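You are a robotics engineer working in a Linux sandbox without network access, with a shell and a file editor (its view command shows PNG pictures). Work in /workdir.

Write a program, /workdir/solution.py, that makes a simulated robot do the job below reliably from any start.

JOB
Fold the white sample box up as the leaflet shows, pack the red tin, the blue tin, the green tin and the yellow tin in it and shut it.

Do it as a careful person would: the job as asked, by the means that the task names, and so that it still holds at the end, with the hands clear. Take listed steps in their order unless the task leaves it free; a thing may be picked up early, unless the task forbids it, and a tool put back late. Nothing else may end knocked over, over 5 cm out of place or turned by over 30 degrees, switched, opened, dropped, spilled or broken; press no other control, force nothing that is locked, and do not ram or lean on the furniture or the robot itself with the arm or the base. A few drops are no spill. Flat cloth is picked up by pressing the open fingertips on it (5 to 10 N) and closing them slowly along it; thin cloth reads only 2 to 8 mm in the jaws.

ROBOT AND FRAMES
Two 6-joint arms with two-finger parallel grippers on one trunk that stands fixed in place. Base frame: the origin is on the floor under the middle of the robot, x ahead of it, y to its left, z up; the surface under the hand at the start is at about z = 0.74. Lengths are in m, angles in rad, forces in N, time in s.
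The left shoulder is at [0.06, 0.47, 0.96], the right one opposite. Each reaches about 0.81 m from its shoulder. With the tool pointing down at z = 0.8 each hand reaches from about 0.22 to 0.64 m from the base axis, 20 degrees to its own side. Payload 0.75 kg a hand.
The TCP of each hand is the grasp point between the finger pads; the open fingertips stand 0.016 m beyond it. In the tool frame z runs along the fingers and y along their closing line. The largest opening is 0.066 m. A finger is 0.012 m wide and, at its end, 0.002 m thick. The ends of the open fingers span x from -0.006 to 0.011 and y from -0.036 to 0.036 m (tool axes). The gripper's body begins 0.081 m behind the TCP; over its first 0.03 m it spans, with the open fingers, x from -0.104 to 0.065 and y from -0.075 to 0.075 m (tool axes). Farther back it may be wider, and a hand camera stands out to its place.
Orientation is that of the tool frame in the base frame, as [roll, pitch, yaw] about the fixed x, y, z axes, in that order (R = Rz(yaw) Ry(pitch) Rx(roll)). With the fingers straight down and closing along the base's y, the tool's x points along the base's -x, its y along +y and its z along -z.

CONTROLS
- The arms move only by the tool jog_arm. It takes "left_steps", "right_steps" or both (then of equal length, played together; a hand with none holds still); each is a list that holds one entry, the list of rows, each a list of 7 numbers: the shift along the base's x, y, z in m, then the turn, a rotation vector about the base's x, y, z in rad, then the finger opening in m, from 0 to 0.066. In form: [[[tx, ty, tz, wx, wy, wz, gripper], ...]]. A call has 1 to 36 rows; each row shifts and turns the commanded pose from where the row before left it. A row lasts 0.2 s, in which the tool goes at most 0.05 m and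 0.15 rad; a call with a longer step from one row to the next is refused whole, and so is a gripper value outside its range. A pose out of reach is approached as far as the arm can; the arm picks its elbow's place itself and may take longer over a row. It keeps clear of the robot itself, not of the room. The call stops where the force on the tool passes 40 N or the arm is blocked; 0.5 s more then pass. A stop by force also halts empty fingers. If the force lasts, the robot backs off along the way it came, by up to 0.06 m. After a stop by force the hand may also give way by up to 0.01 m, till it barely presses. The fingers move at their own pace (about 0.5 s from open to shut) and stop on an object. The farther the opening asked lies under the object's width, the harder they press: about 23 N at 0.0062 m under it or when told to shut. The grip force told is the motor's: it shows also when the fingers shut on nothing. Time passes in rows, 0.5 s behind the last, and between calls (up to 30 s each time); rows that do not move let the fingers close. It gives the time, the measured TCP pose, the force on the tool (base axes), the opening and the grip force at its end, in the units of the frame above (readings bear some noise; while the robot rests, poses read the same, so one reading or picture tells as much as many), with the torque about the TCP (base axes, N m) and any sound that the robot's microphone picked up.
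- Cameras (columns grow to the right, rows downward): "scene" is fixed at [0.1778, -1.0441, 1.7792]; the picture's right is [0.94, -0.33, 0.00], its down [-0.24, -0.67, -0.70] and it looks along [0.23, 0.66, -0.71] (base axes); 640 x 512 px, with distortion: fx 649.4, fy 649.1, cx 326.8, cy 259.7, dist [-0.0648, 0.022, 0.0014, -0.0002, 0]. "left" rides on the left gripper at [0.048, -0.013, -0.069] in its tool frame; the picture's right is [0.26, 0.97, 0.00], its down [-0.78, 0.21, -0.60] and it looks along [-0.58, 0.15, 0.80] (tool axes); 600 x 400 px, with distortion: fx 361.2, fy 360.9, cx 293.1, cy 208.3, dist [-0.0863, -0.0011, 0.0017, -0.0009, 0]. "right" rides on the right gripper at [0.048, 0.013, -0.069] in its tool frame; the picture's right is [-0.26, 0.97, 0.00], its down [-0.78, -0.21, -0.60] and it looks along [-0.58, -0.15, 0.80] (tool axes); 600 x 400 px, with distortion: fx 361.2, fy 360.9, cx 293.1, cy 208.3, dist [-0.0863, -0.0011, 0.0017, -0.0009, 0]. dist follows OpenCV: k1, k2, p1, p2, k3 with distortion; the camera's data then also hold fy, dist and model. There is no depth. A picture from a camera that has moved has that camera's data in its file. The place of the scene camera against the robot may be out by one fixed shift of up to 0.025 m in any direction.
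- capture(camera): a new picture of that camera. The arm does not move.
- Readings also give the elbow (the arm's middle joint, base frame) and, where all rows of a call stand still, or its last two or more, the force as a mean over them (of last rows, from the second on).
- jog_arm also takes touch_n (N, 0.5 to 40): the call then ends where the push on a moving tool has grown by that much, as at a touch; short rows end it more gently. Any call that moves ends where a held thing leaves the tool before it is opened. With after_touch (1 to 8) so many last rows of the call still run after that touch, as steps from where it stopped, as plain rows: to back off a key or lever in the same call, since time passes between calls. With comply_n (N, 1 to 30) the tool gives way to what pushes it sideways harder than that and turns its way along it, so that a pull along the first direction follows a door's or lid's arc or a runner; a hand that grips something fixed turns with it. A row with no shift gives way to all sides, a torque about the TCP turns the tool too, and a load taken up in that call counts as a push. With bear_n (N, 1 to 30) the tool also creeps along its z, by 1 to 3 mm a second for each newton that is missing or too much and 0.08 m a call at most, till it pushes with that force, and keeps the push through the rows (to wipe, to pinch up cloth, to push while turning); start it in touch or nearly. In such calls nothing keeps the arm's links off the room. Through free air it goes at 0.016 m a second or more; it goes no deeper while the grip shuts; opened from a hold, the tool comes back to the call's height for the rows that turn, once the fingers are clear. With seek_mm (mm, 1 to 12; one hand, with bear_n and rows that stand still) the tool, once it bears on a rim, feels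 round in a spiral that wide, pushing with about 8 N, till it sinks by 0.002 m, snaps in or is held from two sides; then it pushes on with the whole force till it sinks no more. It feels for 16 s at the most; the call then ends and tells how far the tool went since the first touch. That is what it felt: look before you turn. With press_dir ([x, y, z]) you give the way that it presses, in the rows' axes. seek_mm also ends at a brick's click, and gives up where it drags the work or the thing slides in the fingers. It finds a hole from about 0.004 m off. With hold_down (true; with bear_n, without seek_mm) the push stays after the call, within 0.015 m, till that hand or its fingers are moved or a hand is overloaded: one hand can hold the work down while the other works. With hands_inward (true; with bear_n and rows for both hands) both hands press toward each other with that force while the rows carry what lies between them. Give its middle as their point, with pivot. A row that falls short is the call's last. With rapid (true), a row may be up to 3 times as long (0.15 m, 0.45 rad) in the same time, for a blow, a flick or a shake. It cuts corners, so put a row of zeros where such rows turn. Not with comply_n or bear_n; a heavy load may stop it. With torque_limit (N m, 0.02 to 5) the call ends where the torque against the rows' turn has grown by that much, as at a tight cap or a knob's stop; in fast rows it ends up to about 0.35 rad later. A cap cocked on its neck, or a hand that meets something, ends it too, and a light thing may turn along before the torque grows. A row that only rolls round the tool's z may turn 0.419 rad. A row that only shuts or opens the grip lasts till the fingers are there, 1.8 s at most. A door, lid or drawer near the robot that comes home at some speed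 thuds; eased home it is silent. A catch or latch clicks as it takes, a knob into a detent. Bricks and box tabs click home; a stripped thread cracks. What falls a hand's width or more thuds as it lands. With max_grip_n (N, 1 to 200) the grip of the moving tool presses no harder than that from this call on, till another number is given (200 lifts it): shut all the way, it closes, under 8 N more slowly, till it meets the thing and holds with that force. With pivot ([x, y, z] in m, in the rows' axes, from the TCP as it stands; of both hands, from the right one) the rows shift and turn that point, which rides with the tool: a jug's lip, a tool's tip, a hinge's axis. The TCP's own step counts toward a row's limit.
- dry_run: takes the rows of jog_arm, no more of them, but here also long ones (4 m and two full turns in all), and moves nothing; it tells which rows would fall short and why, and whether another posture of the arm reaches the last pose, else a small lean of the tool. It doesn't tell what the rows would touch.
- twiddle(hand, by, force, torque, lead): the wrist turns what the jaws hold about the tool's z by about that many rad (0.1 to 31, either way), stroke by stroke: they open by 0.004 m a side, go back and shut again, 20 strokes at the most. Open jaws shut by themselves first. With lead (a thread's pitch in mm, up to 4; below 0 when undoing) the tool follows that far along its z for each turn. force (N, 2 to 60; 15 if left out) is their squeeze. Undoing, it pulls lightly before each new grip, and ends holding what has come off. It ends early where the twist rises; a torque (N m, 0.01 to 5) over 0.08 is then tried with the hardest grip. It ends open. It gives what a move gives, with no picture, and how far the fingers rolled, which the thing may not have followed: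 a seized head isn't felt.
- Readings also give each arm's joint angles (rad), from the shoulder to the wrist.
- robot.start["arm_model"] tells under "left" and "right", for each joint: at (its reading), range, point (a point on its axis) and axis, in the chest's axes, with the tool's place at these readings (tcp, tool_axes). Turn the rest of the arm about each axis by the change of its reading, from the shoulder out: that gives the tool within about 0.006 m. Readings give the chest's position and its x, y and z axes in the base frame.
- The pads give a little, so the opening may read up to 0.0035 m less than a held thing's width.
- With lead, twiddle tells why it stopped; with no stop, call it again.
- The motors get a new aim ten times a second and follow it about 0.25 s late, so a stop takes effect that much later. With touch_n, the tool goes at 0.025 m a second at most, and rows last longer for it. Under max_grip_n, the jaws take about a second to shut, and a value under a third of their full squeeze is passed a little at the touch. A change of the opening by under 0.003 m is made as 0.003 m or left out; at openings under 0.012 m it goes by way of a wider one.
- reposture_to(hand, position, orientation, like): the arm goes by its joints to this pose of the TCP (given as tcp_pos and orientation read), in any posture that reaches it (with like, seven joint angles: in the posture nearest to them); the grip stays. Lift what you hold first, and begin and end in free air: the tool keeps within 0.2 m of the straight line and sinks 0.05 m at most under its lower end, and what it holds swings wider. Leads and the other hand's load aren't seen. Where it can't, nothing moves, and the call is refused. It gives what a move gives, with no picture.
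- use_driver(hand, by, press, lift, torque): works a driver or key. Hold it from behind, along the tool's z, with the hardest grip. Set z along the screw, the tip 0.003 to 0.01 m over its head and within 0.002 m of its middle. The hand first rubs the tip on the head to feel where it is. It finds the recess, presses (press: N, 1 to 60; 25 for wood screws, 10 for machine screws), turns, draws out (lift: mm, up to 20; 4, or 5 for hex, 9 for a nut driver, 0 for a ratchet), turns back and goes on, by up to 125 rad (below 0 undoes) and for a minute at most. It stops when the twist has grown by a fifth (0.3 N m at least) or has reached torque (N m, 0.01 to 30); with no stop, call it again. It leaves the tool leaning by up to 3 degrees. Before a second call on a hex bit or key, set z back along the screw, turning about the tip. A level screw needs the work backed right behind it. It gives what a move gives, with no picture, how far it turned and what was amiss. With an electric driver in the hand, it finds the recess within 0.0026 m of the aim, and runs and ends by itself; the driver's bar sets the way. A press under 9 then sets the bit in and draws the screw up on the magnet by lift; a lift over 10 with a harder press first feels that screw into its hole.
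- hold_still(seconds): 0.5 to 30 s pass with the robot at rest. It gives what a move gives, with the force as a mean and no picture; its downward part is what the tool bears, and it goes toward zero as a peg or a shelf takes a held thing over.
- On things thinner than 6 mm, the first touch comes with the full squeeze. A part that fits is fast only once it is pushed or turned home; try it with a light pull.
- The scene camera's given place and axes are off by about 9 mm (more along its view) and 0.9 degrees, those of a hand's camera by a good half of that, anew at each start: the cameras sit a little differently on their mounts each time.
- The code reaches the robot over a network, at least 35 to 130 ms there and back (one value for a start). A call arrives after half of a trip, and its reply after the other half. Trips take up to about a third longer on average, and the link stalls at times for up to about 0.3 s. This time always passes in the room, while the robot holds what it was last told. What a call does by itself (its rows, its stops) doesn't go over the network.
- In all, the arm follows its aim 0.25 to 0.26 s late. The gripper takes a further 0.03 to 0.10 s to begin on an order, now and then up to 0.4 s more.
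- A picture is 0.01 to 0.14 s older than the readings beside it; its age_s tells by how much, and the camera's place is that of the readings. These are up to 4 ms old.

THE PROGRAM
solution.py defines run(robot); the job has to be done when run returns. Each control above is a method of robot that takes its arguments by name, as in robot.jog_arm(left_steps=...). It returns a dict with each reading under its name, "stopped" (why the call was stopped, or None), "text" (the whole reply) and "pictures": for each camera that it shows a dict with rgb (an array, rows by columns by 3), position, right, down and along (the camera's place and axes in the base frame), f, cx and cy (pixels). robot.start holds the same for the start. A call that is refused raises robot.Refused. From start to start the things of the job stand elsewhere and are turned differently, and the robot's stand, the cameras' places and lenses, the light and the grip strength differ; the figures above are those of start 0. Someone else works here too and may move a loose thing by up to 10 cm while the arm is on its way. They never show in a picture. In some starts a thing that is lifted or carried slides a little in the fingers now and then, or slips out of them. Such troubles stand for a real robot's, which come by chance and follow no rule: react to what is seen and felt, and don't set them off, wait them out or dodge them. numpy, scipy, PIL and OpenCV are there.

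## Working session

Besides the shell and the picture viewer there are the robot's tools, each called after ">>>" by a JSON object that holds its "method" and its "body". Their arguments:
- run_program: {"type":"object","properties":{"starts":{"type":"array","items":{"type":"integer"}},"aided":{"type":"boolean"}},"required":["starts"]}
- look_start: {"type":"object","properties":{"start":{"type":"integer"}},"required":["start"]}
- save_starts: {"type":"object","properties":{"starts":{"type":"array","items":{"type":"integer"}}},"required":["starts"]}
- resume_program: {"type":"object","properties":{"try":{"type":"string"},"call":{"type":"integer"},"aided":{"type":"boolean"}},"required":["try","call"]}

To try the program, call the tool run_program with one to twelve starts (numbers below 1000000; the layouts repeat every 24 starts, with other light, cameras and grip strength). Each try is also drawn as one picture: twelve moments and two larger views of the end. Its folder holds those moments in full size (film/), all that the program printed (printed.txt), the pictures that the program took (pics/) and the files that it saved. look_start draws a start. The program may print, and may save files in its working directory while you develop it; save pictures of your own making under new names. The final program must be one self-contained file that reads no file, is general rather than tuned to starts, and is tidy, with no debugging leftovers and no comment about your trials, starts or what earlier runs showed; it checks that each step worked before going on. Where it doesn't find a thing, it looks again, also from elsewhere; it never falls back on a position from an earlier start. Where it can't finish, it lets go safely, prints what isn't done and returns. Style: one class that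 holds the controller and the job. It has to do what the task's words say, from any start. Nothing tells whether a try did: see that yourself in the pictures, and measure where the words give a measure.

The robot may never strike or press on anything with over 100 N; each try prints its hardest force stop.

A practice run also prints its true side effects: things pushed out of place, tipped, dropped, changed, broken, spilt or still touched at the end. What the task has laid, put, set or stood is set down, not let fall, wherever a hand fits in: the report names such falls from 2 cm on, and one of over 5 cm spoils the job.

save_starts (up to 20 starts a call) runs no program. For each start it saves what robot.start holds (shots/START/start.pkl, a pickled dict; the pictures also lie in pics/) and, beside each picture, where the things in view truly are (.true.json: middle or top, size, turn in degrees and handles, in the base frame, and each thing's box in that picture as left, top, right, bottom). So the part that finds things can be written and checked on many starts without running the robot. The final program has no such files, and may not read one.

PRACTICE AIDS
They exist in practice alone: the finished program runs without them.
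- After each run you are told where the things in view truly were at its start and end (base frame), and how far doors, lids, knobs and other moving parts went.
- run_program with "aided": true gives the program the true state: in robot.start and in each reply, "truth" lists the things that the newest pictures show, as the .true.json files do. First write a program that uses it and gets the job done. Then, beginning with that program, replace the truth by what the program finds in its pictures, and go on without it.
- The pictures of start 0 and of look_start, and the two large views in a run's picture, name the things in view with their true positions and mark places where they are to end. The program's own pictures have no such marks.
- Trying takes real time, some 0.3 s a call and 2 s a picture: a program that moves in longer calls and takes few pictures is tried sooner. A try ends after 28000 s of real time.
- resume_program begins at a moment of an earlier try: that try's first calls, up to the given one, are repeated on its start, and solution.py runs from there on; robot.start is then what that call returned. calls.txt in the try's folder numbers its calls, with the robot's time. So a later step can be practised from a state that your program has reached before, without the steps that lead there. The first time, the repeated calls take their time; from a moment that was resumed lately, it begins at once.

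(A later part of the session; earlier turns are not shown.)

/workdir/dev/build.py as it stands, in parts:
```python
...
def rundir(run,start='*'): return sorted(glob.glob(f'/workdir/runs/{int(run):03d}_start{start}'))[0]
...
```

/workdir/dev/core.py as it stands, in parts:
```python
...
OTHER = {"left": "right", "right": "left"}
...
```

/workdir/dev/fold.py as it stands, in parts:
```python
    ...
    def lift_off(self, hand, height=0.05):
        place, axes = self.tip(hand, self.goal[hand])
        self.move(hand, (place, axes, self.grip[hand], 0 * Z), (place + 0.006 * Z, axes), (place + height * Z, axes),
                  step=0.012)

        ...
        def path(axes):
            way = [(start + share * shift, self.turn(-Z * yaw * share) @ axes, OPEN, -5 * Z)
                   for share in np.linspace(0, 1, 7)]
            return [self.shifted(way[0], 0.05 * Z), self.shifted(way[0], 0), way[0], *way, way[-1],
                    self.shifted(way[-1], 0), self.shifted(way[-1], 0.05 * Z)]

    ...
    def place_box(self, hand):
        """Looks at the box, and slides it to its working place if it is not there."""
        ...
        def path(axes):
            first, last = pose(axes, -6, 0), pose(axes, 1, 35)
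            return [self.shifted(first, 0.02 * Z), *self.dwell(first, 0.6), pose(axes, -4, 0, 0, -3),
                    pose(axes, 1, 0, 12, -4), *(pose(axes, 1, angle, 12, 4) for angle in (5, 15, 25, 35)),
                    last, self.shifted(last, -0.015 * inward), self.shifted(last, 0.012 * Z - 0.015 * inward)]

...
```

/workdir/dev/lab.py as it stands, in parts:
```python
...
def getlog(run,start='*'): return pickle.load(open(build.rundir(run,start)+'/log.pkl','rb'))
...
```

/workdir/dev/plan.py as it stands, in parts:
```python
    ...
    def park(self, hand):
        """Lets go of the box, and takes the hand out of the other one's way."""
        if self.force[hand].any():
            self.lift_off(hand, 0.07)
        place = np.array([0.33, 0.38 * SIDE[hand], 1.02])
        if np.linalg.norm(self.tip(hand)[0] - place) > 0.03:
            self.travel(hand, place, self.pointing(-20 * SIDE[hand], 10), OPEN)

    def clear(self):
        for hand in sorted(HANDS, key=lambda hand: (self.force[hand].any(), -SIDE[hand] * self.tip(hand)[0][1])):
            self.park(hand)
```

```bash
cd /workdir && cat dev/job.py && cat dev/devtail.py && cat dev/fake.py dev/build.py dev/xa.py dev/lab.py dev/show.py dev/n.sh
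```

```text
    # ------------------------------------------------------------------ getting ready

    def viewpoint(self, hand, target, axes, distance):
        """Place of the fingertips at which the camera has a target in the free part of its picture."""
        ray = self.turn(CAMERA_TURN[hand]) @ self.unit([0, -0.18, 1])
        return target - axes @ (CAMERA_PLACE[hand] - TIP + distance * ray)

    def point_camera(self, hand, target, azimuth, slant, distance):
        """Has a camera look at a target toward an azimuth, slanting from straight down (degrees)."""
        to_tool = self.tool_axes(self.turn(CAMERA_TURN[hand]) @ [0, -0.1, 1], Y).T

        def path(sight):
            axes = sight @ to_tool
            return [(target - distance * sight[:, 2] - axes @ (CAMERA_PLACE[hand] - TIP), axes, OPEN)]

        wishes = [self.pointing(azimuth, slant, roll) for roll in (0, 20, -20, 40, -40, 65, -65, 90)]
        self.travel(hand, *path(self.choose(hand, wishes, path, None, 0.03))[0])

    def sights(self, hand, watching):
        """Targets (mm from the box's middle), azimuths, slants and distances from which a hand sees its work."""
        lid = self.angle("back") + self.angle("lid")
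        if watching:
            return [((0, 0, 20), -25, 30, 0.4), ((0, 0, 20), -45, 25, 0.42), ((0, 0, 20), -10, 35, 0.38)]
        if hand == "right" and lid > 140:
            return [((0, -60, 50), 90, 55, 0.22), ((0, -50, 50), 60, 50, 0.25), ((0, -50, 50), 110, 45, 0.25)]
        if hand == "left" and 15 < lid < 140:
            return [((0, 110, 70), -10, 30, 0.34), ((0, 110, 70), -90, 5, 0.35), ((0, 110, 70), -45, 35, 0.36)]
        side = SIDE[hand]
        return [((0, 35 * side, 20), -90 * side, 22, 0.27), ((0, 35 * side, 20), -55 * side, 30, 0.28),
                ((0, 35 * side, 20), -110 * side, 38, 0.27)]

    def look(self, hand, watching=False):
        """Fits the box to what a hand's camera shows of it."""
        for target, azimuth, slant, distance in self.sights(hand, watching):
            self.point_camera(hand, self.at(*target), azimuth + np.degrees(self.box_yaw()), slant, distance)
            if self.refit(self.snap(hand)):
                self.touched = ()
                return
        raise Unfinished("the box was not recognised")

    def look_for_blank(self):
        for hand, target in (("left", (0.42, 0.06)), ("right", (0.42, 0.0)), ("left", (0.36, 0.2)),
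                             ("right", (0.4, -0.15)), ("left", (0.55, 0.1))):
            axes = self.pointing(-50 * SIDE[hand], 0)
            self.travel(hand, self.viewpoint(hand, np.array([*target, TABLE]), axes, 0.38), axes)
            found = self.sight_blank(self.snap(hand))
            if found and hand == "left":
                return
            self.park(hand)
            if found:
                return
        raise Unfinished("the flat box was not found")

    def survey_poses(self, hand, count, seed):
        """Poses, as unlike one another as can be, from which the camera sees much of the blank."""
        random = np.random.default_rng(seed)
        card, poses = self.card_points(), []
        for _ in range(4000):
            azimuth, tilt, roll, distance = random.uniform([-90, -5, -180, 0.2], [90, 45, 180, 0.29])
            axes = self.pointing(azimuth - 50 * SIDE[hand], tilt, roll)
            place = self.viewpoint(hand, self.at(0, random.uniform(-50, 110), 0), axes, distance)
            q = self.joints_for(hand, place, axes)
            if (self.joint_room(q) > 0.12 and place[2] > 0.83 and self.camera(hand, q)[1][2] @ [0, -0.18, 1] < -0.7
                    and self.free_gap(hand, q, OPEN, card) > 0.05):
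                poses.append((place, axes, q))
            if len(poses) == 120:
                break
        chosen = poses[:1]
        while 0 < len(chosen) < count:
            chosen.append(max(poses, key=lambda a: min(np.linalg.norm((a[2] - b[2]) * [3, 2, 1, 1, 1, 0.5])
                                                       for b in chosen)))
        return sorted(chosen, key=lambda pose: pose[2][5])

    def survey(self):
        """Finds the blank and, from many views of it, where the hands truly are."""
        for attempt in range(3):
            self.look_for_blank()
            views = []
            for hand in HANDS:
                for place, axes, _ in self.survey_poses(hand, 8, attempt):
                    self.travel(hand, place, axes)
                    view, box = self.snap(hand), (self.box_place, self.box_axes)
                    if self.sight_blank(view):
                        views.append(view)
                    self.box_place, self.box_axes = box
                self.park(hand)
            while min(sum(view["hand"] == hand for view in views) for hand in HANDS) >= 5:
                shares = self.calibrate(views)
                if min(shares) > 0.85:
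                    return
                del views[int(np.argmin(shares))]
        raise Unfinished("the arms could not be calibrated on the flat box")

    def get_ready(self):
        for hand in HANDS:
            self.take_over(hand)
        self.clear()
        self.survey()


import pickle, copy, time, traceback, base64, zlib
np.set_printoptions(suppress=True, linewidth=200, precision=4)
def rd(v,n=0): 
    a=np.round(np.asarray(v,float),n); return (a.astype(int) if n==0 else a).tolist()
SPLIT=0; HALT=False; CHEAT=False; VIEWS=1
NOSTATE=('robot','log','states','names','parents','creases','outlines','carries','edge_point','edge_out','edge_panel','edge_crease','card_point','card_panel','notes')
TN={'left side':'side left','right side':'side right','left front ear':'front ear left','right front ear':'front ear right','left back ear':'back ear left','right back ear':'back ear right','front wall':'front','wall top':'rim','inner wall':'inner','back wall':'back','lid':'lid','left lid wing':'wing left','right lid wing':'wing right','tuck flap':'flap','lid flap':'flap'}
SHORT={'side left':'sL','side right':'sR','front ear left':'feL','front ear right':'feR','back ear left':'beL','back ear right':'beR','wing left':'wL','wing right':'wR'}
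class Dev(BoxPacker):
    def __init__(s,robot):
        s.log={}; s.states={}; s.n=0; s.notes=[]; s.tr={}
        if STATE:
            st=pickle.loads(zlib.decompress(base64.b64decode(STATE)))
            class R: start=st['reading']
            super().__init__(R); s.robot=robot; s.__dict__.update(st)
            if 'left_tcp_pos' in robot.start:
                d=max(np.abs(np.array(robot.start[h+'_tcp_pos'])-s.reading[h+'_tcp_pos']).max() for h in HANDS)
                if d>0.0005: print('resume differs',d)
                s.reading=robot.start
        else: super().__init__(robot)
        s.log[s.n]=('start',{},dict(robot.start,pictures={})); s.eat(robot.start)
    def eat(s,r):
        for t in r.get('truth',[]): s.tr[t['name'].replace('white sample box ','')]=dict(t,n=s.n)
    def keep(s):
        st={k:v for k,v in s.__dict__.items() if k not in NOSTATE}
        st['reading']={k:v for k,v in s.reading.items() if k not in('pictures','arm_model','text')}
        s.states[s.n]=copy.deepcopy(st)
    def mark(s,name):
        s.keep(); print(f'== {name} @{s.n} t={s.reading["time_s"]:.0f}')
    def note(s,*a): s.notes.append(f'{s.n}: '+' '.join(map(str,a)))
    def call(s,name,**k):
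        r=super().call(name,**k); s.n+=1; s.log[s.n]=(name,k,dict(r,pictures={c:dict(p,rgb=None) for c,p in r.get('pictures',{}).items()})); s.eat(r); s.keep()
        if name!='capture': s.note(*[f"{h[0]}{rd(s.inbox(s.tip(h)[0]))} e{rd((s.tip(h)[0]-s.tip(h,s.goal[h])[0])@s.box_axes*1000)} g{r[h+'_grip_width']*1000:.0f} F{np.linalg.norm(r[h+'_wrist_force']):.0f}" for h in HANDS if h+'_steps' in k],s.truth(),'<'+[f.name for f in traceback.extract_stack() if f.name not in('call','drive','move','press','play','work','perform')][-1])
        for key in r:
            if 'reach' in key: print(s.n,key,r[key])
        if r['stopped']:
            (s.note if 'held thing' in r['stopped'] and not s.carrying else print)(s.n,'STOP',r['stopped'][:100])
            if HALT and 'held thing' not in r['stopped']: raise SystemError('stop')
        for key in r:
            if 'sound' in key or 'heard' in key: print(s.n,key,r[key])
        return r
    def refit(s,view):
        if not CHEAT: return super().refit(view)
        s.use_truth(); s.views=getattr(s,'views',0)+1
        return s.views>=(VIEWS if s.touched else 1)
    def look(s,hand,*a,**k):
        s.views=0; s.acted=s.n; super().look(hand,*a,**k)
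    def snap(s,hand):
        v=super().snap(hand); s.note('snap',hand,'touched',s.touched); return v
    def work(s,hand,poses,*a,**k):
        if not SPLIT: return super().work(hand,poses,*a,**k)
        for i in range(0,len(poses),SPLIT): r=super().work(hand,poses[i:i+SPLIT],*a,**k)
        return r
    def choose(s,hand,wishes,path,moving=None,*a,**k):
        try: return super().choose(hand,wishes,path,moving,*a,**k)
        except Unfinished:
            o=OTHER[hand]
            for A in(wishes[0],wishes[0]*[-1,-1,1]):
                T=[]
                for p in path(A):
                    grip=p[2]; q=s.joints_for(hand,*p[:2]); T.append([*np.degrees(np.minimum(q-JOINT_LOW,JOINT_HIGH-q)),1000*s.room_gap(s.hand_points(p[:2],grip)[1]),1000*s.hand_distance(s.card_points(moving),p[:2],grip)[1],1000*s.arm_gap({hand:q,o:s.joints(o)},{hand:grip,o:s.grip[o]})])
                print('  why (joints, room, card, arm):',rd(np.min(T,0)),'at',rd(np.argmin(T,0)))
            raise
    def scene(s): s.call('capture',camera='scene')
    def inbox(s,p): return (p-s.box_place)@s.box_axes*1000+[0,0,1.5]
    def truth(s):
        b=s.tr.get('white sample box')
        if not b: return ''
        return f"box {rd(np.array(b['centre'])*1000)} y{b['yaw']:.0f} t{b['tilt']:.0f} "+' '.join(f"{SHORT.get(TN.get(k,k),TN.get(k,k))}{'' if t['n']==s.n else '?'}={t['now']:.0f}" for k,t in s.tr.items() if 'now' in t and abs(t['now'])>=1)
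    def tell(s,name='',*hands):
        print(s.n,name,*[f"{h[0]}{rd(s.inbox(s.tip(h)[0]),1)} e{rd((s.tip(h)[0]-s.tip(h,s.goal[h])[0])@s.box_axes*1000,1)}" for h in hands],s.truth())
    def use_truth(s):
        for k,t in s.tr.items():
            if k in TN and t['n']>=getattr(s,'acted',0): s.expect({TN[k]:t['now']})
        p,y=s.true_pose(); d,dy,c=getattr(s,'gauge',(np.array([.0028,-.0023,0]),-0.006,np.array([.433,.072,0])))
        s.box_place=c+s.turn(Z*dy)@(p-c)+d; s.box_place[2]=TABLE+CARD/2; s.box_axes=s.turn(Z*(y+dy))
    def true_pose(s):
        b=s.tr['white sample box']; P=[(np.zeros(3),b['centre'])]+[(s.creases[s.names.index(TN[k])][0],t['pivot']) for k,t in s.tr.items() if k in('left side','right side','front wall','back wall') and t['n']==b['n']]
        a,w=np.array(P).transpose(1,0,2); a0,w0=a-a.mean(0),w-w.mean(0); y0=np.radians(b['yaw'])
        y=np.arctan2((a0[:,0]*w0[:,1]-a0[:,1]*w0[:,0]).sum()+0.003*np.sin(y0),(a0*w0)[:,:2].sum()+0.003*np.cos(y0))
        return w.mean(0)-s.turn(Z*y)@a.mean(0),y
    def sight_blank(s,v):
        r=super().sight_blank(v); s.note('sight',r,len(v.get('marks',[[]])[0])); return r
    def calibrate(s,views):
        r=super().calibrate(views); s.note('calib',rd(r,2))
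        if s.tr: p,y=s.true_pose(); s.gauge=(s.box_place-p,s.box_yaw()-y,p); s.note('gauge',s.gauge)
        for h in HANDS: s.note(h,rd(np.degrees(s.calibration[h][:6]),1),rd(s.calibration[h][6:]*1000,1))
        return r
    def save(s):
        pickle.dump(s.log,open('log.pkl','wb')); pickle.dump(s.states,open('states.pkl','wb')); open('notes.txt','w').write('\n'.join(s.notes)+'\n')
def job(s,first=0,last=99):
    for i,step in enumerate(s.steps()):
        if first<=i<=last:
            s.keep(); name=getattr(step,'__name__',None) or step.func.__name__+str(step.args); s.note('STEP',i,name); s.marks=getattr(s,'marks','')+f' {i}@{s.n}'
            step()
        if i>=last: break
def run(robot):
    s=Dev(robot)
    try: exp(s)
    except Exception: print('\n'.join(l for l in traceback.format_exc().split('\n') if not l.startswith('    '))[-500:])
    finally: print(getattr(s,'marks','')); s.tell(); s.mark('end'); s.save()
"""dry test of an experiment with an ideal robot (no pictures)"""
import sys,pickle,numpy as np
from scipy.spatial.transform import Rotation as Ro
G={}; exec(compile(open('/workdir/solution.py').read(),'/workdir/solution.py','exec'),G)
class Fake:
    class Refused(Exception): pass
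    def __init__(s): s.start={} if G['STATE'] else pickle.load(open('/workdir/shots/%s/start.pkl'%(sys.argv[1:] or ['7'])[0],'rb')); s.t=0
    def reply(s):
        r={'stopped':None,'text':'','time_s':s.t}; s.d.clicks=2
        for h in G['HANDS']:
            _,_,p,A,_=s.d.links(h,s.d.goal[h]); r[h+'_tcp_pos']=p; r[h+'_orientation']=Ro.from_matrix(A).as_euler('xyz'); r[h+'_grip_width']=s.d.grip[h]; r[h+'_joint angles']=[0]*7
            r[h+'_mean force']=r[h+'_wrist_torque']=r[h+'_wrist_force']=[0,0,0]
            if s.d.joint_room(s.d.goal[h])<0: print('   !! joint room',h,s.d.goal[h])
            g=s.d.room_gap(s.d.hand_points(s.d.tip(h,s.d.goal[h]),0)[1])
            if g<0.003: print('   !! room',h,round(g,4),s.d.n,G['rd'](s.d.inbox(s.d.tip(h,s.d.goal[h])[0])))
        gap=s.d.arm_gap(s.d.goal,s.d.grip)
        if gap<0.004: print('   !! arm gap',round(gap,3),s.d.n)
        return r
    def jog_arm(s,**k): s.t+=0.6+0.2*len((k.get('left_steps') or k.get('right_steps'))[0]); return s.reply()
    def reposture_to(s,**k): return s.reply()
    def dry_run(s,**k): return {'text':''}
    def hold_still(s,**k): return s.reply()
    def capture(s,camera): return {'stopped':None,'pictures':PICS}
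PICS=pickle.load(open('/workdir/shots/7/start.pkl','rb'))['pictures']
f=Fake(); d=G['Dev'](f); f.d=d
if not G['STATE']:
    def sight(v): d.box_place=np.array([.433,.072,.7415]); return True
    G['Dev'].sight_blank=lambda s,v:sight(v); G['Dev'].calibrate=lambda s,v:[1]
G['Dev'].refit=lambda *a,**k:True
TY=float((sys.argv[2:] or [-.24])[0]); TX=float((sys.argv[3:] or [.4])[0])
def st(s,v):
    for i,c in enumerate(G['TINS']): s.tins.setdefault(c,np.array([TX+.078*i,TY]))
    return list(G['TINS'])
G['Dev'].sight_tins=st; G['Dev'].has_tin=lambda s:True
if G['STATE'] and d.tr and getattr(d,'cheat',True): d.use_truth()
G['Dev'].use_truth=lambda *a,**k:None
try: G['exp'](d)
finally: print('==',getattr(d,'marks',''),d.n,round(f.t))
import sys,glob,pickle,base64,zlib,os
D=os.path.dirname(os.path.abspath(__file__))+'/'
PARTS=['core.py','plan.py','see.py','job.py','fold.py','pack.py']
def source(): return ''.join(open(D+p).read() for p in PARTS)
def rundir(run,start='*'): return sorted(glob.glob(f'/workdir/runs/{int(run):03d}_start{start}'))[0]
if __name__=='__main__':
    state=''
    if len(sys.argv)>2:
        st=pickle.load(open(rundir(sys.argv[2],sys.argv[3])+'/states.pkl','rb'))[int(sys.argv[4])]
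        state=base64.b64encode(zlib.compress(pickle.dumps(st))).decode()
    src=source()+open(D+'devtail.py').read()+open(D+sys.argv[1]+'.py').read()+f'STATE={state!r}\n'
    compile(src,'solution.py','exec'); open('/workdir/solution.py','w').write(src)
def exp(s):
    global CHEAT,VIEWS; CHEAT=True; VIEWS=3
    job(s)
import sys,pickle,numpy as np,cv2
sys.path.insert(0,'/workdir/dev')
import build
from vis import mosaic
STATE=''
exec(compile(build.source()+open(build.D+'devtail.py').read(),'/workdir/solution.py','exec'))
def getlog(run,start='*'): return pickle.load(open(build.rundir(run,start)+'/log.pkl','rb'))
def getstates(run,start='*'): return pickle.load(open(build.rundir(run,start)+'/states.pkl','rb'))
def getdev(run,n,start='*'):
    st=getstates(run,start)[n]
    class R: start=st['reading']
    s=Dev(R); s.__dict__.update(st); return s
def pics(run,start='*',lo=0,hi=9999,cams=None):
    out=[]
    for n,(name,k,r) in getlog(run,start).items():
        if name=='capture' and lo<=n<=hi and (not cams or k['camera'][0] in cams):
            im=r['pictures'][k['camera']]['rgb'].copy(); cv2.putText(im,f"{n} {k['camera']}",(5,20),0,0.7,(255,0,0),2); out.append(im)
    return out
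import sys; sys.path.insert(0,'/workdir/dev')
from lab import *
a=sys.argv[1:]
run,_,st=a[0].partition('_')
P=pics(run,st or '*',int(a[1]) if len(a)>1 else 0,int(a[2]) if len(a)>2 else 9999,a[3] if len(a)>3 else None)
n=int(a[4]) if len(a)>4 else 3
mosaic(P,min(n,len(P)),'/workdir/v/a.png',float(a[5]) if len(a)>5 else 1)
#!/bin/bash
# notes of the last run, without travel lines and unchanged noise
cat $(ls -d /workdir/runs/* | tail -1)/notes.txt | grep -v '<travel' | sed -E "s/ (${1:-zz})\??=-?[0-9]+//g"
```

```bash
cd /workdir && cat dev/fold.py
```

```text
    # ------------------------------------------------------------------ handling the box

    @staticmethod
    def finger_at(point, axes, toward, opening=OPEN):
        """The pose that has one fingertip at a point and the other one toward a direction from it."""
        return point + axes[:, 1] * np.sign(axes[:, 1] @ toward) * opening / 2, axes, opening

    def corner_at(self, point, axes, toward, opening=OPEN):
        """The pose that has the lower corner of one fingertip at a point."""
        return self.finger_at(point + CORNER * axes[:, 0] * np.sign(axes[2, 0]), axes, toward, opening)

    @staticmethod
    def shifted(pose, shift):
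        return pose[0] + shift, *pose[1:3], 0 * Z

    @staticmethod
    def dwell(pose, seconds):
        return [pose] * round(seconds / ROW)

    def work(self, hand, poses, step=0.006, **options):
        """Moves one hand while the other one, if it holds the box down, bears against its pushes."""
        holder = OTHER[hand]
        tracks = {hand: self.line(hand, poses, step)}
        if self.force[holder][2] == -HOLD:
            tracks[holder] = [(self.goal[holder], self.grip[holder], -HOLD * Z - force * [0.7, 0.7, 0])
                              for _, _, force in tracks[hand]]
        self.drive(tracks, **options)

    def perform(self, hand, wishes, path, step=0.006, moving=None):
        """Goes to the start of path(axes) and along it, with the first wished axes that suit; returns them."""
        axes = self.choose(hand, wishes, path, moving)
        poses = path(axes)
        self.travel(hand, *poses[0][:3])
        self.work(hand, poses[1:], step)
        return axes

    def lift_off(self, hand, height=0.05):
        place, axes = self.tip(hand, self.goal[hand])
        self.move(hand, (place, axes, self.grip[hand], 0 * Z), (place + 0.006 * Z, axes), (place + height * Z, axes),
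                  step=0.012)

    def back_off(self, first):
        """After a stop, lets go of the card and draws the hands back along their fingers."""
        for hand in (first, OTHER[first]):
            place, axes = self.tip(hand)
            if self.free_gap(hand, self.joints(hand), self.grip[hand], self.card_points()) < 0.02:
                opening = min(self.reading[hand + "_grip_width"] + 0.012 * (hand == first), OPEN)
                with contextlib.suppress(Stopped):
                    self.move(hand, *self.dwell((place, axes, max(opening, 0), 0 * Z), 0.6),
                              (place - 0.04 * axes[:, 2] + 0.01 * Z, axes))

    def slide_box(self, hand):
        """Drags the box under the open fingertips to its working place, square to the robot."""
        start, yaw = self.at(0, 0, 2), self.box_yaw()
        shift = np.r_[self.bench - start[:2], 0]

        def path(axes):
            way = [(start + share * shift, self.turn(-Z * yaw * share) @ axes, OPEN, -5 * Z)
                   for share in np.linspace(0, 1, 7)]
            return [self.shifted(way[0], 0.05 * Z), self.shifted(way[0], 0), way[0], *way, way[-1],
                    self.shifted(way[-1], 0), self.shifted(way[-1], 0.05 * Z)]

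        self.perform(hand, self.around(-55 * SIDE[hand] - np.degrees(yaw) / 2, 15, (50, 30)), path, 0.004)
        self.box_place, self.box_axes = self.box_place + shift, np.eye(3)

    def place_box(self, hand):
        """Looks at the box, and slides it to its working place if it is not there."""
        for _ in range(5):
            self.park(OTHER[hand])
            self.look(hand)
            if np.abs(self.box_place[:2] - self.bench).max() < 0.012 and abs(self.box_yaw()) < 0.09:
                return
            if SIDE[hand] * self.box_place[1] < -0.04:
                self.park(hand)
                hand = OTHER[hand]
            self.slide_box(hand)
        raise Unfinished("the box could not be slid to where both hands reach it")

    def holds(self, hand, x, y):
        miss = np.abs(self.tip(hand)[0] - self.at(x, y, 3))
        return self.force[hand].any() and np.all(miss < [0.015, 0.015, 0.008]) and abs(self.box_yaw()) < 0.12

    def hold(self, hand, x, y):
        """Holds the box's floor down with the shut fingers."""
        if self.holds(hand, x, y):
            return
        self.park(OTHER[hand])
        if self.force[hand].any():
            self.lift_off(hand, 0.07)
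        self.place_box(hand)
        self.park(OTHER[hand])
        place = self.at(x, y, 2)
        self.perform(hand, self.around(-80 * SIDE[hand], 40),
                     lambda axes: [(place + height * Z, axes, 0) for height in (0.06, 0.006, 0.002, 0)], 0.01)
        self.press(hand, -HOLD * Z)

    def achieve(self, what, hand, spot, panels, done, act, tries=6):
        """With the box held down at a spot, looks at some panels and acts on them until they are seen to be done."""
        for attempt in range(tries + 1):
            try:
                self.hold(OTHER[hand], *spot)
                self.look(hand)
                if done():
                    return
                if attempt < tries and self.holds(OTHER[hand], *spot):
                    self.touched = panels
                    act()
            except Stopped:
                self.back_off(hand)
        raise Unfinished(what)

    # ------------------------------------------------------------------ sides and ears

    def side_wishes(self, hand, sign):
        lean = self.turn(self.box_axes[:, 1] * np.radians(6 * sign))
        return [lean @ axes for axes in self.around(-90 * SIDE[hand], 30, (0, 10))]

    def pry_side(self, hand, name, sign):
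        """Lifts a flat side by the grip of a fingertip's corner on its edge."""
        inward = -sign * self.box_axes[:, 0]

        def pose(axes, depth, angle, push=0, lift=0):
            point = self.on(name, (sign * (130.8 - depth), 5, -1.5), angle)
            return *self.corner_at(point, axes, inward), self.panel_axes(name, angle) @ [-sign * push, 0, lift]

        def path(axes):
            first, last = pose(axes, -6, 0), pose(axes, 1, 35)
            return [self.shifted(first, 0.02 * Z), *self.dwell(first, 0.6), pose(axes, -4, 0, 0, -3),
                    pose(axes, 1, 0, 12, -4), *(pose(axes, 1, angle, 12, 4) for angle in (5, 15, 25, 35)),
                    last, self.shifted(last, -0.015 * inward), self.shifted(last, 0.012 * Z - 0.015 * inward)]

        self.perform(hand, self.side_wishes(hand, sign), path, 0.003)
        self.expect({name: 15})

    def sweep_side(self, hand, name, sign):
        """Sweeps a side that is off the table past upright with the inside of a finger."""
        inward, now = -sign * self.box_axes[:, 0], self.angle(name)

        def pose(axes, angle, push=0):
            point = self.on(name, (sign * 130.8, -30, -1.5), angle) - 0.012 * Z
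            if angle > 90:
                point = self.on(name, (sign * 118.8, -30, -1.5), angle)
            point[2] = max(point[2], TABLE + 0.001)
            return *self.finger_at(point, axes, inward), push * self.face(name, max(angle, 60))

        def path(axes):
            first = pose(axes, now)
            return [self.shifted(first, 0.03 * Z - 0.009 * inward),
                    *self.dwell(self.shifted(first, -0.009 * inward), 0.6), first,
                    *(pose(axes, angle, 5) for angle in np.linspace(now, 125, 10)), *self.dwell(pose(axes, 125, 5), 1),
                    pose(axes, 90), pose(axes, 50), self.shifted(pose(axes, 50), 0.035 * Z)]

        self.perform(hand, self.side_wishes(hand, sign), path, 0.005)
        self.expect({name: 65})

    def crease_side(self, hand, name, sign):
        """Presses a side nearly flat onto the floor, so that it springs back to upright."""
        inward, now = -sign * self.box_axes[:, 0], self.angle(name)

        def pose(axes, angle, push=0, off=0):
            point = self.on(name, (sign * 121, -30, -1.5), angle) - off * inward
            return *self.corner_at(point, axes, inward, 0.02 + off), push * self.face(name, angle)

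        def path(axes):
            first, last = pose(axes, now, 0, 0.012), pose(axes, 85, 0, 0.008)
            return [self.shifted(first, 0.03 * Z), first, pose(axes, max(now, 90), 2),
                    *(pose(axes, angle, push) for angle, push in ((120, 4), (135, 6), (145, 8), (152, 12))),
                    *self.dwell(pose(axes, 160, 16), 8), pose(axes, 135), pose(axes, 100), pose(axes, 85), last,
                    self.shifted(last, 0.03 * Z)]

        self.perform(hand, self.side_wishes(hand, sign), path, 0.005)
        self.expect({name: 88, name.replace("side", "front ear"): -42, name.replace("side", "back ear"): -42})

    def fold_side(self, which):
        name, sign = "side " + which, -SIDE[which]

        def act():
            angle = self.angle(name)
            (self.pry_side if angle < 8 else self.sweep_side if angle < 50 else self.crease_side)("right", name, sign)

        self.achieve(f"the {which} side is not upright", "right", (0, 10),
                     (name, "front ear " + which, "back ear " + which), lambda: self.angle(name) > 84, act, 10)

    def turn_ear(self, hand, name, side):
        """Pinches an ear from above and turns it well past square."""
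        x, y = np.sign(self.outlines[self.names.index(name)].mean(0))
        first = max(self.angle(name), -10)

        def pose(axes, ear, wall, opening=0.001):
            return (self.on(name, (x * 119, y * 105, 0), {name: ear, side: wall}),
                    self.turn(Z * np.radians(x * y * max(ear, -10))) @ axes, opening)

        def path(axes):
            start, end = pose(axes, self.angle(name), self.angle(side), 0.04), pose(axes, 85, 90, 0.03)
            return [self.shifted(start, 0.03 * Z), *self.dwell(start, 0.4),
                    *self.dwell(pose(axes, first, self.angle(side)), 0.8),
                    *(pose(axes, ear, 84) for ear in np.linspace(first, 148, 9)[1:]),
                    *self.dwell(pose(axes, 148, 84), 4), pose(axes, 125, 85), pose(axes, 105, 86), pose(axes, 85, 90),
                    *self.dwell(end, 0.8), self.shifted(end, 0.03 * Z)]

        self.perform(hand, self.around(90, 0, (0, 0)), path)
        self.expect({name: 85})

    def fold_ear(self, end, which):
        name, side = f"{end} ear {which}", "side " + which
        hand, spot = ("right", (30, 62)) if end == "front" else ("left", (30, -58))
        self.achieve(f"the {which} {end} ear is not folded in", hand, spot, (side, name),
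                     lambda: self.angle(name) > 74, lambda: self.turn_ear(hand, name, side), 4)

    # ------------------------------------------------------------------ the double front wall

    @staticmethod
    def front_at(angles):
        return dict(zip(FRONT, angles))

    def pry_front(self, hand):
        """Lifts the inner wall's edge off the table by the grip of a fingertip's corner."""
        inward = self.box_axes[:, 1]

        def pose(axes, depth, angle, push=0, lift=0):
            angles = self.front_at((0, 0.55 * angle, 0.45 * angle))
            return (*self.corner_at(self.on("inner", (0, depth - 163, -1.5), angles), axes, inward),
                    self.panel_axes("inner", angles) @ [0, push, lift])

        def path(axes):
            first, last = pose(axes, -6, 0), pose(axes, 1, 70)
            return [self.shifted(first, 0.03 * Z), *self.dwell(first, 0.6), pose(axes, -4, 0, 0, -3),
                    pose(axes, 1, 0, 10, -4), *(pose(axes, 1, angle, 10, 5) for angle in (8, 20, 35, 50)),
                    *self.dwell(pose(axes, 1, 70, 10, 5), 2.4), last, self.shifted(last, -0.025 * inward)]

        lean = self.turn(self.box_axes[:, 0] * np.radians(8))
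        self.perform(hand, [lean @ axes for axes in self.around(0, 5, (0, 10))], path, 0.003)
        self.expect(self.front_at((2, 20, 8)))

    def raise_front(self, hand):
        """Gets a fingertip under the lifted edge and pushes the front wall up."""
        inward = self.box_axes[:, 1]
        under = self.on("inner", (0, -149.5, -1.5)) * [1, 1, 0] + (TABLE + 0.003) * Z

        def pose(axes, angles, push=2.5):
            angles = self.front_at(angles)
            return (*self.finger_at(self.on("inner", (0, -147.5, -1.5), angles), axes, inward, 0.036),
                    push * self.face("inner", angles))

        def path(axes):
            first, last = self.finger_at(under, axes, inward, 0.036), pose(axes, (45, 15, 6), 0)
            return [self.shifted(first, 0.04 * Z - 0.02 * inward),
                    *self.dwell(self.shifted(first, -0.02 * inward), 0.6), first,
                    *(pose(axes, angles) for angles in ((20, 25, 10), (45, 30, 12), (70, 30, 12))),
                    *self.dwell(pose(axes, (88, 32, 12)), 3), pose(axes, (70, 20, 8), 0), last,
                    self.shifted(last, 0.05 * Z)]

        self.perform(hand, [self.box_axes @ self.pointing(90, 40, 90)], path, 0.005)
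        self.expect(self.front_at((50, 26, 4)))

    def roll_front(self, hand):
        """Rolls the inner wall over the ears with one finger while the other one backs the front wall."""
        across, inward, _ = self.box_axes.T
        now = [self.angle(name) for name in FRONT]

        def between(axes, near, far):
            closing = self.unit(far - near)
            return ((near + far) / 2, self.tool_axes(np.cross(closing, across), closing * (axes[:, 1] @ inward)),
                    np.linalg.norm(far - near))

        def behind(axes, angles, off=0):
            far = self.on("inner", (0, -152.5, -1.5 - off), self.front_at(angles))
            return between(axes, far - 0.04 * self.unit(inward + Z), far)

        def astride(axes, angles, height, off):
            total, angles = sum(angles), self.front_at(angles)
            push = self.unit(self.face("inner", angles) * [1, total < 180, 1])
            return (*between(axes, self.on("front", (0, -81.5 - height, -1.5 - off), angles),
                             self.on("inner", (0, -152.5, -1.5), angles)),
                    push * np.interp(total, [140, 180, 220, 260], [3, 5, 4, 0]))

        def path(axes):
            first = behind(axes, now if sum(now) < 110 else (now[0], 25, 5), 14)
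            return [self.shifted(first, 0.03 * Z), first, behind(axes, (max(now[0], 55), 28, 5)),
                    behind(axes, (max(now[0], 72), 32, 6)),
                    *(astride(axes, angles, height, off) for *angles, height, off in (
                        (85, 42, 8, 30, 4), (86, 60, 10, 26, 3), (86, 78, 12, 22, 2), (86, 95, 14, 20, 2),
                        (87, 97, 28, 18, 1), (88, 96, 42, 17, 1))),
                    *(self.over_front(axes, *stage) for stage in (
                        (15, 26, 4), (5.5, 26, 3), (5.5, 26, 3), (5.5, 26, 0), (6, 21, -1), (6, 21, -1),
                        (7, 17, -2), (7, 17, -2), (7, 13, -2), (7, 10, 0)))]

        return self.perform(hand, self.around(0, 0, (0, 0)), path, 0.004, "front")

    def over_front(self, axes, height, opening, push):
        """The pose with the fingers straight down on both sides of the front wall, the outer one against it."""
        return (self.at(0, opening / 2 - 83.5, height), self.tool_axes(self.box_axes @ [0, -0.04, -1], axes[:, 1]),
                opening / 1000, -push * Z)

    def lock_front(self, hand):
        """Squeezes the rolled wall together, then pushes it down with a light grip until its tabs click."""
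        if sum(self.angle(name) for name in FRONT) < 240:
            axes = self.roll_front(hand)
        else:
            axes = self.perform(hand, self.around(0, 0, (0, 0)), lambda axes: [
                self.shifted(self.over_front(axes, height, 50, 0), -0.006 * self.box_axes[:, 1]) for height in (60, 7)])
        place, axes = self.over_front(axes, 7, 10, 0)[:2]
        self.work(hand, self.dwell((place, axes, 0, 0 * Z), 2.4))
        try:
            self.move(hand, (place, axes, 0, -4 * Z), rest=2, max_grip_n=5)
            for push in (8, 14):
                self.move(hand, (place - 0.004 * Z, axes, 0, -push * Z), rest=2)
        finally:
            self.move(hand, (place, axes, 0.03, 0 * Z), rest=3, max_grip_n=200)
        self.lift_off(hand)
        self.expect(self.front_at((89, 82, 97)) | {name + which: 90 for name in ("side ", "front ear ")
                                                   for which in HANDS})

    def fold_front(self):
        def act():
            if self.on("inner", (0, -163, -1.5))[2] < TABLE + 0.009:
                self.pry_front("right")
            elif self.angle("front") < 30:
                self.raise_front("right")
            else:
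                self.lock_front("right")

        self.clicks = 0
        self.achieve("the front wall is not locked", "right", (0, 50), FRONT,
                     lambda: self.clicks > 1 and sum(self.angle(name) for name in FRONT) > 255, act, 9)

    # ------------------------------------------------------------------ back wall, wings and flap

    @staticmethod
    def lid_at(back, lid, flap=None):
        return {"back": back, "lid": lid} | ({} if flap is None else {"flap": flap})

    def pry_lid(self, hand):
        """Lifts the flat lid by a fingertip on the edge of its flap."""
        def pose(axes, depth, angle, push=0.0, lift=0):
            angles = self.lid_at(0, angle, 0)
            lean = self.turn(self.box_axes[:, 0] * np.radians(-np.interp(angle, [0, 12, 55, 85], [13, 30, 22, 5])))
            return (*self.finger_at(self.on("flap", (0, 300.5 - depth, -1.5), angles), lean @ axes, -Y),
                    self.panel_axes("lid", angles) @ [0, -push, lift])

        def lift(axes):
            return [self.shifted(pose(axes, -6, 0), 0.03 * Z), *self.dwell(pose(axes, -6, 0), 0.6),
                    pose(axes, -4, 0, 0, -3), pose(axes, 1, 0, 7, -4), pose(axes, 1, 2, 7, 1), pose(axes, 1, 6, 5, 1)]

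        axes = self.perform(hand, self.around(0, 0, (0, 10)), lift, 0.003)
        self.work(hand, [*(pose(axes, 2, angle, 2, 1) for angle in (12, 25, 45, 65)),
                         *self.dwell(pose(axes, 2, 85, 2, 1), 3.6), pose(axes, 0, 85), pose(axes, -25, 80)], 0.008)
        self.expect(self.lid_at(0, 40))

    def pull_lid(self, hand):
        """Pinches the lid from its end and pulls the back wall off the table by it."""
        now = self.angle("back"), self.angle("lid")

        def pose(axes, back, lid, opening=0.0, pull=0, y=262):
            angles = self.lid_at(back, lid)
            lid_axes = self.panel_axes("lid", angles)
            return (self.on("lid", (0, y, 0), angles), lid_axes @ self.panel_axes("lid").T @ axes, opening,
                    pull * lid_axes[:, 1])

        def path(axes):
            return [pose(axes, *now, OPEN, 0, 320), pose(axes, *now, OPEN), *self.dwell(pose(axes, *now), 0.8),
                    pose(axes, 5, 50, 0, 4), pose(axes, 25, 48, 0, 5), pose(axes, 45, 40, 0, 5),
                    *self.dwell(pose(axes, 65, 30, 0, 6), 3.6), pose(axes, 55, 25), pose(axes, 35, 27),
                    *self.dwell(pose(axes, 35, 27, 0.05), 0.8), pose(axes, 35, 27, 0.05, 0, 320)]

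        self.perform(hand, [self.tool_axes(-self.panel_axes("lid")[:, 1], self.face("lid"))], path, 0.008, "back")
        self.expect(self.lid_at(30, 33))

    def push_back(self, hand):
        """Slides the shut fingers down behind the lid and pushes the back wall upright."""
        now = self.angle("back")
        axes = self.box_axes @ self.pointing(-90, 38, 180)

        def pose(name, y, back, lid, off=5, push=0):
            angles = self.lid_at(back, lid)
            return self.on(name, (0, y, -off), angles), axes, 0, push * self.face(name, angles)

        self.travel(hand, *pose("lid", 325, now, self.angle("lid"), 40)[:3])
        self.work(hand, [pose("lid", 255, now, self.angle("lid"), 15), pose("lid", 220, now, 80 - now),
                         pose("lid", 140, now, 80 - now, 8), pose("back", 120, now, 0, 12),
                         pose("back", 114, now + 10, 0, 7, 3), pose("back", 112, 70, 0, 5, 4),
                         *self.dwell(pose("back", 110, 90, 0, 5, 6), 4.6), pose("back", 112, 70, 0),
                         (self.at(0, 170, 50), axes), (self.at(0, 260, 90), axes)], 0.008)
        self.expect(self.lid_at(45, 25))

    def fold_back(self):
        def act():
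            if self.angle("back") + self.angle("lid") < 20:
                self.pry_lid("left")
            elif self.angle("back") < 18:
                self.pull_lid("left")
            else:
                self.push_back("left")

        self.achieve("the back wall is not folded up", "left", (0, 12), ("back", "lid", "flap"),
                     lambda: self.angle("back") > 38, act, 8)

    def twist(self, hand, name, point, bent, rest, lean=0):
        """Pinches a wing or the flap from the lid's end and turns it to the angles bent, then back to those of rest."""
        start = {panel: self.angle(panel) for panel in bent}

        def pose(axes, angles, opening=0.001):
            share = (angles[name] - start[name]) / (bent[name] - start[name])
            turn = self.panel_axes(name, angles) @ self.turn(Z * np.radians(lean) * share) @ self.panel_axes(name).T
            return self.on(name, point, angles), turn @ axes, opening

        def turning(axes, first, last, count):
            return [pose(axes, {panel: first[panel] + (last[panel] - first[panel]) * k / count for panel in first})
                    for k in range(1, count + 1)]

        def path(axes):
            first, last = pose(axes, start, 0.05), pose(axes, rest, 0.03)
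            return [self.shifted(first, -0.035 * axes[:, 2]), *self.dwell(first, 0.4),
                    *self.dwell(pose(axes, start), 0.8), *turning(axes, start, bent, 9),
                    *self.dwell(pose(axes, bent), 3), *turning(axes, bent, rest, 4), *self.dwell(last, 0.8),
                    self.shifted(last, -0.045 * last[1][:, 2])]

        self.perform(hand, [self.tool_axes(-self.panel_axes(name)[:, 1], self.face(name))], path, 0.008, "back")
        self.expect(rest)

    def clip_wing(self, hand, name, sign):
        """Squeezes a half-folded wing flat onto the lid, so that it springs back to square."""
        now, upright = self.angle(name), {"lid": 82 - self.angle("back")}

        def pose(axes, wing, inset, off=0, lid=upright):
            angles = lid | {name: wing}
            near = self.on("lid", (sign * (87.2 - inset), 240, -1.5 - off), angles)
            far = self.on(name, (sign * 109, 240, -1.5 - off), angles)
            down, closing = -self.panel_axes("lid", angles)[:, 1], self.unit(far - near)
            inward = sign * np.cross(down, closing)
            tool = self.tool_axes(down + 0.29 * inward, closing * axes[1, 1])
            return ((near + far) / 2 - CORNER * tool[:, 0] * np.sign(tool[:, 0] @ inward), tool,
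                    np.linalg.norm(far - near))

        def path(axes):
            first, flat = pose(axes, now, 8, 12, {}), pose(axes, 175, 22)[:2]
            away = self.shifted(first, -0.03 * first[1][:, 2])
            return [away, first, pose(axes, now, 8, 0, {}), pose(axes, now, 8),
                    *(pose(axes, wing, np.interp(wing, [now, 150], [8, 22])) for wing in np.linspace(now, 165, 9)[1:]),
                    *self.dwell((*flat, 0), 2.4), *self.dwell((*flat, 0.02), 0.6),
                    *(pose(axes, wing, 18, 6) for wing in (140, 115, 90)), away]

        self.perform(hand, self.around(0, 0, (0, 0)), path, 0.006, "back")
        self.expect({name: 95, "lid": 32})

    def fold_wing(self, which):
        name, sign = "wing " + which, -SIDE[which]

        def act():
            if self.angle(name) < 55:
                self.twist("left", name, (sign * 108, 244, 0), {name: 130}, {name: 74}, -20 * sign)
            else:
                self.clip_wing("left", name, sign)

        self.achieve(f"the lid's {which} wing is not folded", "left", (0, 12), ("back", "lid", name),
                     lambda: self.angle(name) > 88, act)

    def fold_flap(self):
        self.achieve("the lid's flap is not folded", "left", (0, 12), ("back", "lid", "flap"),
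                     lambda: self.angle("flap") > 40,
                     lambda: self.twist("left", "flap", (0, 284, 0), self.lid_at(25, 15, 105), self.lid_at(34, 26, 57)))
```

```bash
cd /workdir && cat dev/pack.py
```

```text
    # ------------------------------------------------------------------ the tins

    def sight_tins(self, view):
        """Notes where the tins lie that a view shows whole; returns their colours."""
        hue, saturation, value = cv2.split(cv2.cvtColor(cv2.GaussianBlur(view["rgb"], (0, 0), 1), cv2.COLOR_RGB2HSV))
        lens = np.array([[view["f"], 0, view["cx"]], [0, view["fy"], view["cy"]], [0, 0, 1]])
        eye, axes = view["pose"]
        seen = []
        for colour, (middle, reach, vivid, _) in TINS.items():
            mask = (np.abs((2.0 * hue - middle + 180) % 360 - 180) < reach) & (saturation > 255 * vivid) & (value > 45)
            mask = cv2.morphologyEx(np.uint8(mask), cv2.MORPH_OPEN, np.ones((5, 5)))
            best = 0.8
            for outline in cv2.findContours(mask, cv2.RETR_LIST, cv2.CHAIN_APPROX_NONE)[0]:
                flat = cv2.undistortPoints(np.float32(outline), lens, np.array(view["dist"], float))[:, 0]
                rays = np.c_[flat, np.ones(len(flat))] @ axes.T
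                rim = np.float32(eye[:2] + rays[:, :2] * (TIN_LID - eye[2]) / np.minimum(rays[:, 2:], -0.01)) * 1000
                centre, radius = cv2.minEnclosingCircle(rim)
                fill = cv2.contourArea(rim) / (np.pi * radius ** 2)
                if 20 < radius < 32 and fill > best:
                    best, self.tins[colour] = fill, np.array(centre) / 1000
            if best > 0.8:
                seen.append(colour)
        return seen

    def find_tin(self, colour):
        """Looks for a tin where it was last seen, then over the rest of the table."""
        places = [self.tins[colour]] if colour in self.tins else []
        for place in places + [(0.4, -0.24), (0.56, -0.24), (0.47, -0.16), (0.33, -0.14), (0.4, 0.0), (0.55, -0.05),
                               (0.35, -0.36), (0.52, -0.36)]:
            bearing = np.degrees(np.arctan2(*(place - SHOULDER["right"][:2])[::-1]))
            self.point_camera("right", np.array([*place, TIN_LID]), bearing, 10, 0.27)
            if colour in self.sight_tins(self.snap("right")):
                return
        raise Unfinished(f"the {colour} tin was not found")

    def pick_tin(self, colour, goal):
        """Grips a tin after a last look from close by; returns the tool axes for setting it down, or None."""
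        place = np.array([*self.tins[colour], TIN_GRIP])

        def squared(axes):
            return self.turn(Z * (self.box_yaw() + np.pi / 2 - np.arctan2(axes[1, 2], axes[0, 2]))) @ axes

        def path(axes):
            return [(place + 0.05 * Z, axes, OPEN), (place, axes, OPEN), (goal + 0.05 * Z, squared(axes), OPEN),
                    (goal, squared(axes), OPEN)]

        bearing = np.degrees(np.arctan2(*(place - SHOULDER["right"])[1::-1]) - self.box_yaw())
        near_box = np.all(np.abs(self.in_box(place)[:2]) < 135)
        wishes = self.around(90, 15, (0, 10)) if near_box else self.around(bearing, 20, (30, 15))
        axes = self.choose("right", wishes, path)
        self.travel("right", place + 0.05 * Z, axes, OPEN)
        if colour not in self.sight_tins(self.snap("right")) or np.linalg.norm(self.tins[colour] - place[:2]) > 0.015:
            return None
        place[:2] = self.tins[colour]
        self.move("right", (place + 0.03 * Z, axes), *self.dwell((place, axes), 0.6),
                  *self.dwell((place, axes, 0.036), 1), step=0.008)
        if self.has_tin():
            return squared(axes)
        self.move("right", *self.dwell((place, axes, OPEN), 0.8), (place + 0.05 * Z, axes), step=0.01)
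        return None

    def has_tin(self):
        return self.grip["right"] < 0.04 and 0.042 < self.reading["right_grip_width"] < 0.051

    def put_tin(self, colour, axes):
        """Carries the held tin low over the front wall and sets it down on the floor of the box."""
        x, y = TINS[colour][3]
        place, held = self.tip("right", self.goal["right"])
        self.carrying = True
        self.move("right", (place + 0.024 * Z, held), step=0.008)
        self.look("left", watching=True)
        self.move("right", (place * [1, 1, 0] + CARRY * Z, held), (self.at(x, y - 10, 0) * [1, 1, 0] + CARRY * Z, axes),
                  (self.at(x, y, 32), axes), step=0.012)
        self.move("right", *self.dwell((self.at(x, y, 6), axes), 0.6))
        self.tins[colour] = self.at(x, y, 0)[:2]
        self.let_tin_go()

    def let_tin_go(self):
        self.carrying = False
        place, axes = self.tip("right", self.goal["right"])
        self.move("right", *self.dwell((place, axes, 0.057, 0 * Z), 1), (place + 0.06 * Z, axes), step=0.01)

    def pack_tin(self, colour):
        x, y = TINS[colour][3]
        for _ in range(7):
            try:
                self.find_tin(colour)
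                self.look("left", watching=True)
                if np.linalg.norm(self.tins[colour] - self.at(x, y, 0)[:2]) < 0.009:
                    return
                axes = self.pick_tin(colour, self.at(x, y, 6))
                if axes is not None:
                    self.put_tin(colour, axes)
            except Stopped:
                self.carrying = False
                self.tins[colour] = self.tip("right")[0][:2]
                if self.has_tin():
                    place, axes = self.tip("right")
                    self.move("right", (place * [1, 1, 0] + (TABLE + 0.006) * Z, axes))
                self.let_tin_go()
        raise Unfinished(f"the {colour} tin is not in its place in the box")

    # ------------------------------------------------------------------ shutting the lid

    def on_lid(self, axes, back, lid, height=60, off=0, push=0, down=0):
        """The pose with one fingertip on the lid, so far from its hinge, and the other one behind the back wall."""
        tilt = min(194 - back - lid, np.interp(back + lid, [80, 125], [50, 62]))
        point = self.on("lid", (0, 120.5 + height, -1.5 - off), self.lid_at(back, lid))
        return (*self.finger_at(point, self.turn(self.box_axes[:, 0] * np.radians(-tilt)) @ axes, Y),
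                self.box_axes @ [0, -push, -down])

    def brace_front(self):
        """Puts the shut fingers against the front wall, so that the box cannot slide away."""
        self.perform("right", self.around(90, 35, (0, 10)),
                     lambda axes: [(self.at(0, y, z), axes, 0) for y, z in ((-102, 60), (-102, 24), (-87, 24))], 0.008)

    def lower_lid(self):
        """Brings the lid down until its flap is just over the front wall; returns the hand's axes for on_lid."""
        back, lid = self.angle("back"), self.angle("lid")

        def path(axes):
            stages = [(back, 100 - back, 55), (back, 120 - back, 55), (60, 68, 55, 0, 2), (75, 62, 56, 0, 2),
                      (88, 60, 58, 0, 2), (90, 68, 60, 0, 2), (90, 77, 60, 0, 1)]
            return [self.on_lid(axes, back, lid, 130, 35), self.on_lid(axes, back, max(lid, 85 - back), 120),
                    *(self.on_lid(axes, *stage) for stage in stages if stage[0] + stage[1] > min(back + lid, 160))]

        axes = self.perform("left", self.around(0, 0, (0, 10)), path, 0.006, "back")
        self.expect(self.lid_at(90, 75))
        return axes

    def tuck_flap(self, lid_axes):
        """Pushes the flap in behind the front wall with the right hand while the left one lowers the lid."""
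        now, flap = min(self.angle("lid") + self.angle("back") - 90, 77), self.angle("flap")

        def pose(axes, lid, flap, off=0, push=0):
            point = self.on("flap", (0, 288, -3.5), self.lid_at(90, lid, flap))
            return point + self.box_axes @ [0, -off, 0], axes, 0, push * self.box_axes[:, 1]

        axes = self.perform("right", self.around(90, 40, (0, 10)), lambda axes: [
            self.shifted(pose(axes, now, flap, 0.025), 0.02 * Z), pose(axes, now, flap, 0.012),
            pose(axes, now, flap), *self.dwell(pose(axes, now, 105, 0, 3), 0.6)], 0.004)
        flap_track = self.line("right", [pose(axes, 83, 103, 0, 3)], 0.003)
        lid_track = [self.line("left", [self.on_lid(lid_axes, 90, lid, 60, 0, 3, 3)], 1)[-1]
                     for lid in np.linspace(77, 84, len(flap_track))]
        self.drive({"right": flap_track, "left": lid_track}, rest=2)
        self.move("right", pose(axes, 82.5, 90, 0.025), (self.at(0, -98, 24), axes), (self.at(0, -87, 24), axes))
        self.expect(self.lid_at(90, 85, 93))

    def press_lid(self, axes):
        self.move("left", self.on_lid(axes, 90, 87, 60, 0, 4, 4), *self.dwell(self.on_lid(axes, 90, 90, 60, 0, 4, 10), 6))
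        shut = self.on_lid(axes, 90, 90)
        self.move("left", shut, self.shifted(shut, 0.012 * Z + 0.004 * Y), self.shifted(shut, 0.05 * Z + 0.004 * Y))
        self.expect(self.lid_at(87, 93, 86))

    def shut_lid(self):
        for attempt in range(4):
            try:
                self.park("right")
                self.look("left")
                if self.angle("back") + self.angle("lid") > 176 and self.angle("back") > 80:
                    return
                if attempt < 3:
                    self.touched = ("back", "lid", "flap")
                    self.brace_front()
                    axes = self.lower_lid()
                    self.move("right", (self.at(0, -105, 26),), (self.at(0, -115, 70),), step=0.01)
                    self.look("right")
                    self.touched = ("back", "lid", "flap")
                    self.tuck_flap(axes)
                    self.press_lid(axes)
                    self.move("right", (self.at(0, -105, 26),), (self.at(0, -115, 70),), step=0.01)
            except Stopped:
                self.back_off("right")
        raise Unfinished("the lid is not shut")

    # ------------------------------------------------------------------ the job

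    def lay_out(self):
        """Finds the tins, and from them the leaflet beyond and a working place for the box beside them."""
        for colour in TINS:
            if colour not in self.tins:
                self.find_tin(colour)
        x, y = np.transpose(list(self.tins.values()))
        self.leaflet_foot = max(x.max(), np.median(x) + 0.117) + 0.075
        self.bench = np.array([BENCH[0], np.clip(y[np.argsort(np.abs(x - BENCH[0]))[:2]].max() + 0.24, BENCH[1], 0.03)])

    def steps(self):
        yield self.get_ready
        yield self.lay_out
        for which in ("right", "left"):
            yield functools.partial(self.fold_side, which)
        for end in ("back", "front"):
            for which in ("right", "left"):
                yield functools.partial(self.fold_ear, end, which)
        yield self.fold_front
        self.bench = np.array(BENCH)
        yield self.fold_back
        for which in ("right", "left"):
            yield functools.partial(self.fold_wing, which)
        yield self.fold_flap
        yield self.clear
        for colour in TINS:
            yield functools.partial(self.pack_tin, colour)
        yield self.shut_lid
        yield self.clear
```

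```bash
cd /workdir && python3 - <<'E'
import re
p='dev/fold.py'; s=open(p).read()
s=s.replace("""        self.park(OTHER[hand])
        if self.force[hand].any():
            self.lift_off(hand, 0.07)
        self.place_box(hand)""","""        if self.force[OTHER[hand]].any():
            self.clear()
        self.park(OTHER[hand])
        if self.force[hand].any():
            self.lift_off(hand, 0.07)
        self.place_box(hand)""")
open(p,'w').write(s)
p='dev/lab.py'; s=open(p).read()
s=s.replace("im=r['pictures'][k['camera']]['rgb'].copy();","im=getrgb(run,start,n).copy();")
s+='''
import functools,glob,os
@functools.lru_cache(64)
def picfiles(run,start='*'):
    L=getlog(run,start); caps=[n for n,(name,k,r) in L.items() if name=='capture']
    fs=[f for f in sorted(glob.glob(build.rundir(run,start)+'/pics/*.png')) if not os.path.basename(f).startswith('000')]
    return L,dict(zip(caps,fs[-len(caps):]))
def getrgb(run,start,n):
    L,F=picfiles(run,start); name,k,r=L[n]; im=r['pictures'][k['camera']]['rgb']
    if im is not None: return im
    assert k['camera'] in os.path.basename(F[n])
    return cv2.imread(F[n])[...,::-1].copy()
'''
open(p,'w').write(s)
E
ls runs/045*/pics; python3 dev/build.py xa && time python3 dev/fake.py 2>&1 | tail -20
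```

```text
435_right.json
435_right.png
439_right.json
439_right.png
442_right.json
442_right.png
457_right.json
457_right.png
458_scene.json
458_scene.png
==  0@0 1@42 2@44 3@77 4@98 5@114 6@122 7@138 8@146 9@177 10@205 11@217 12@229 13@236 14@239 15@257 16@274 17@292 18@310 19@333 334 1032
real	0m21.176s
user	0m20.833s
sys	0m0.275s
```

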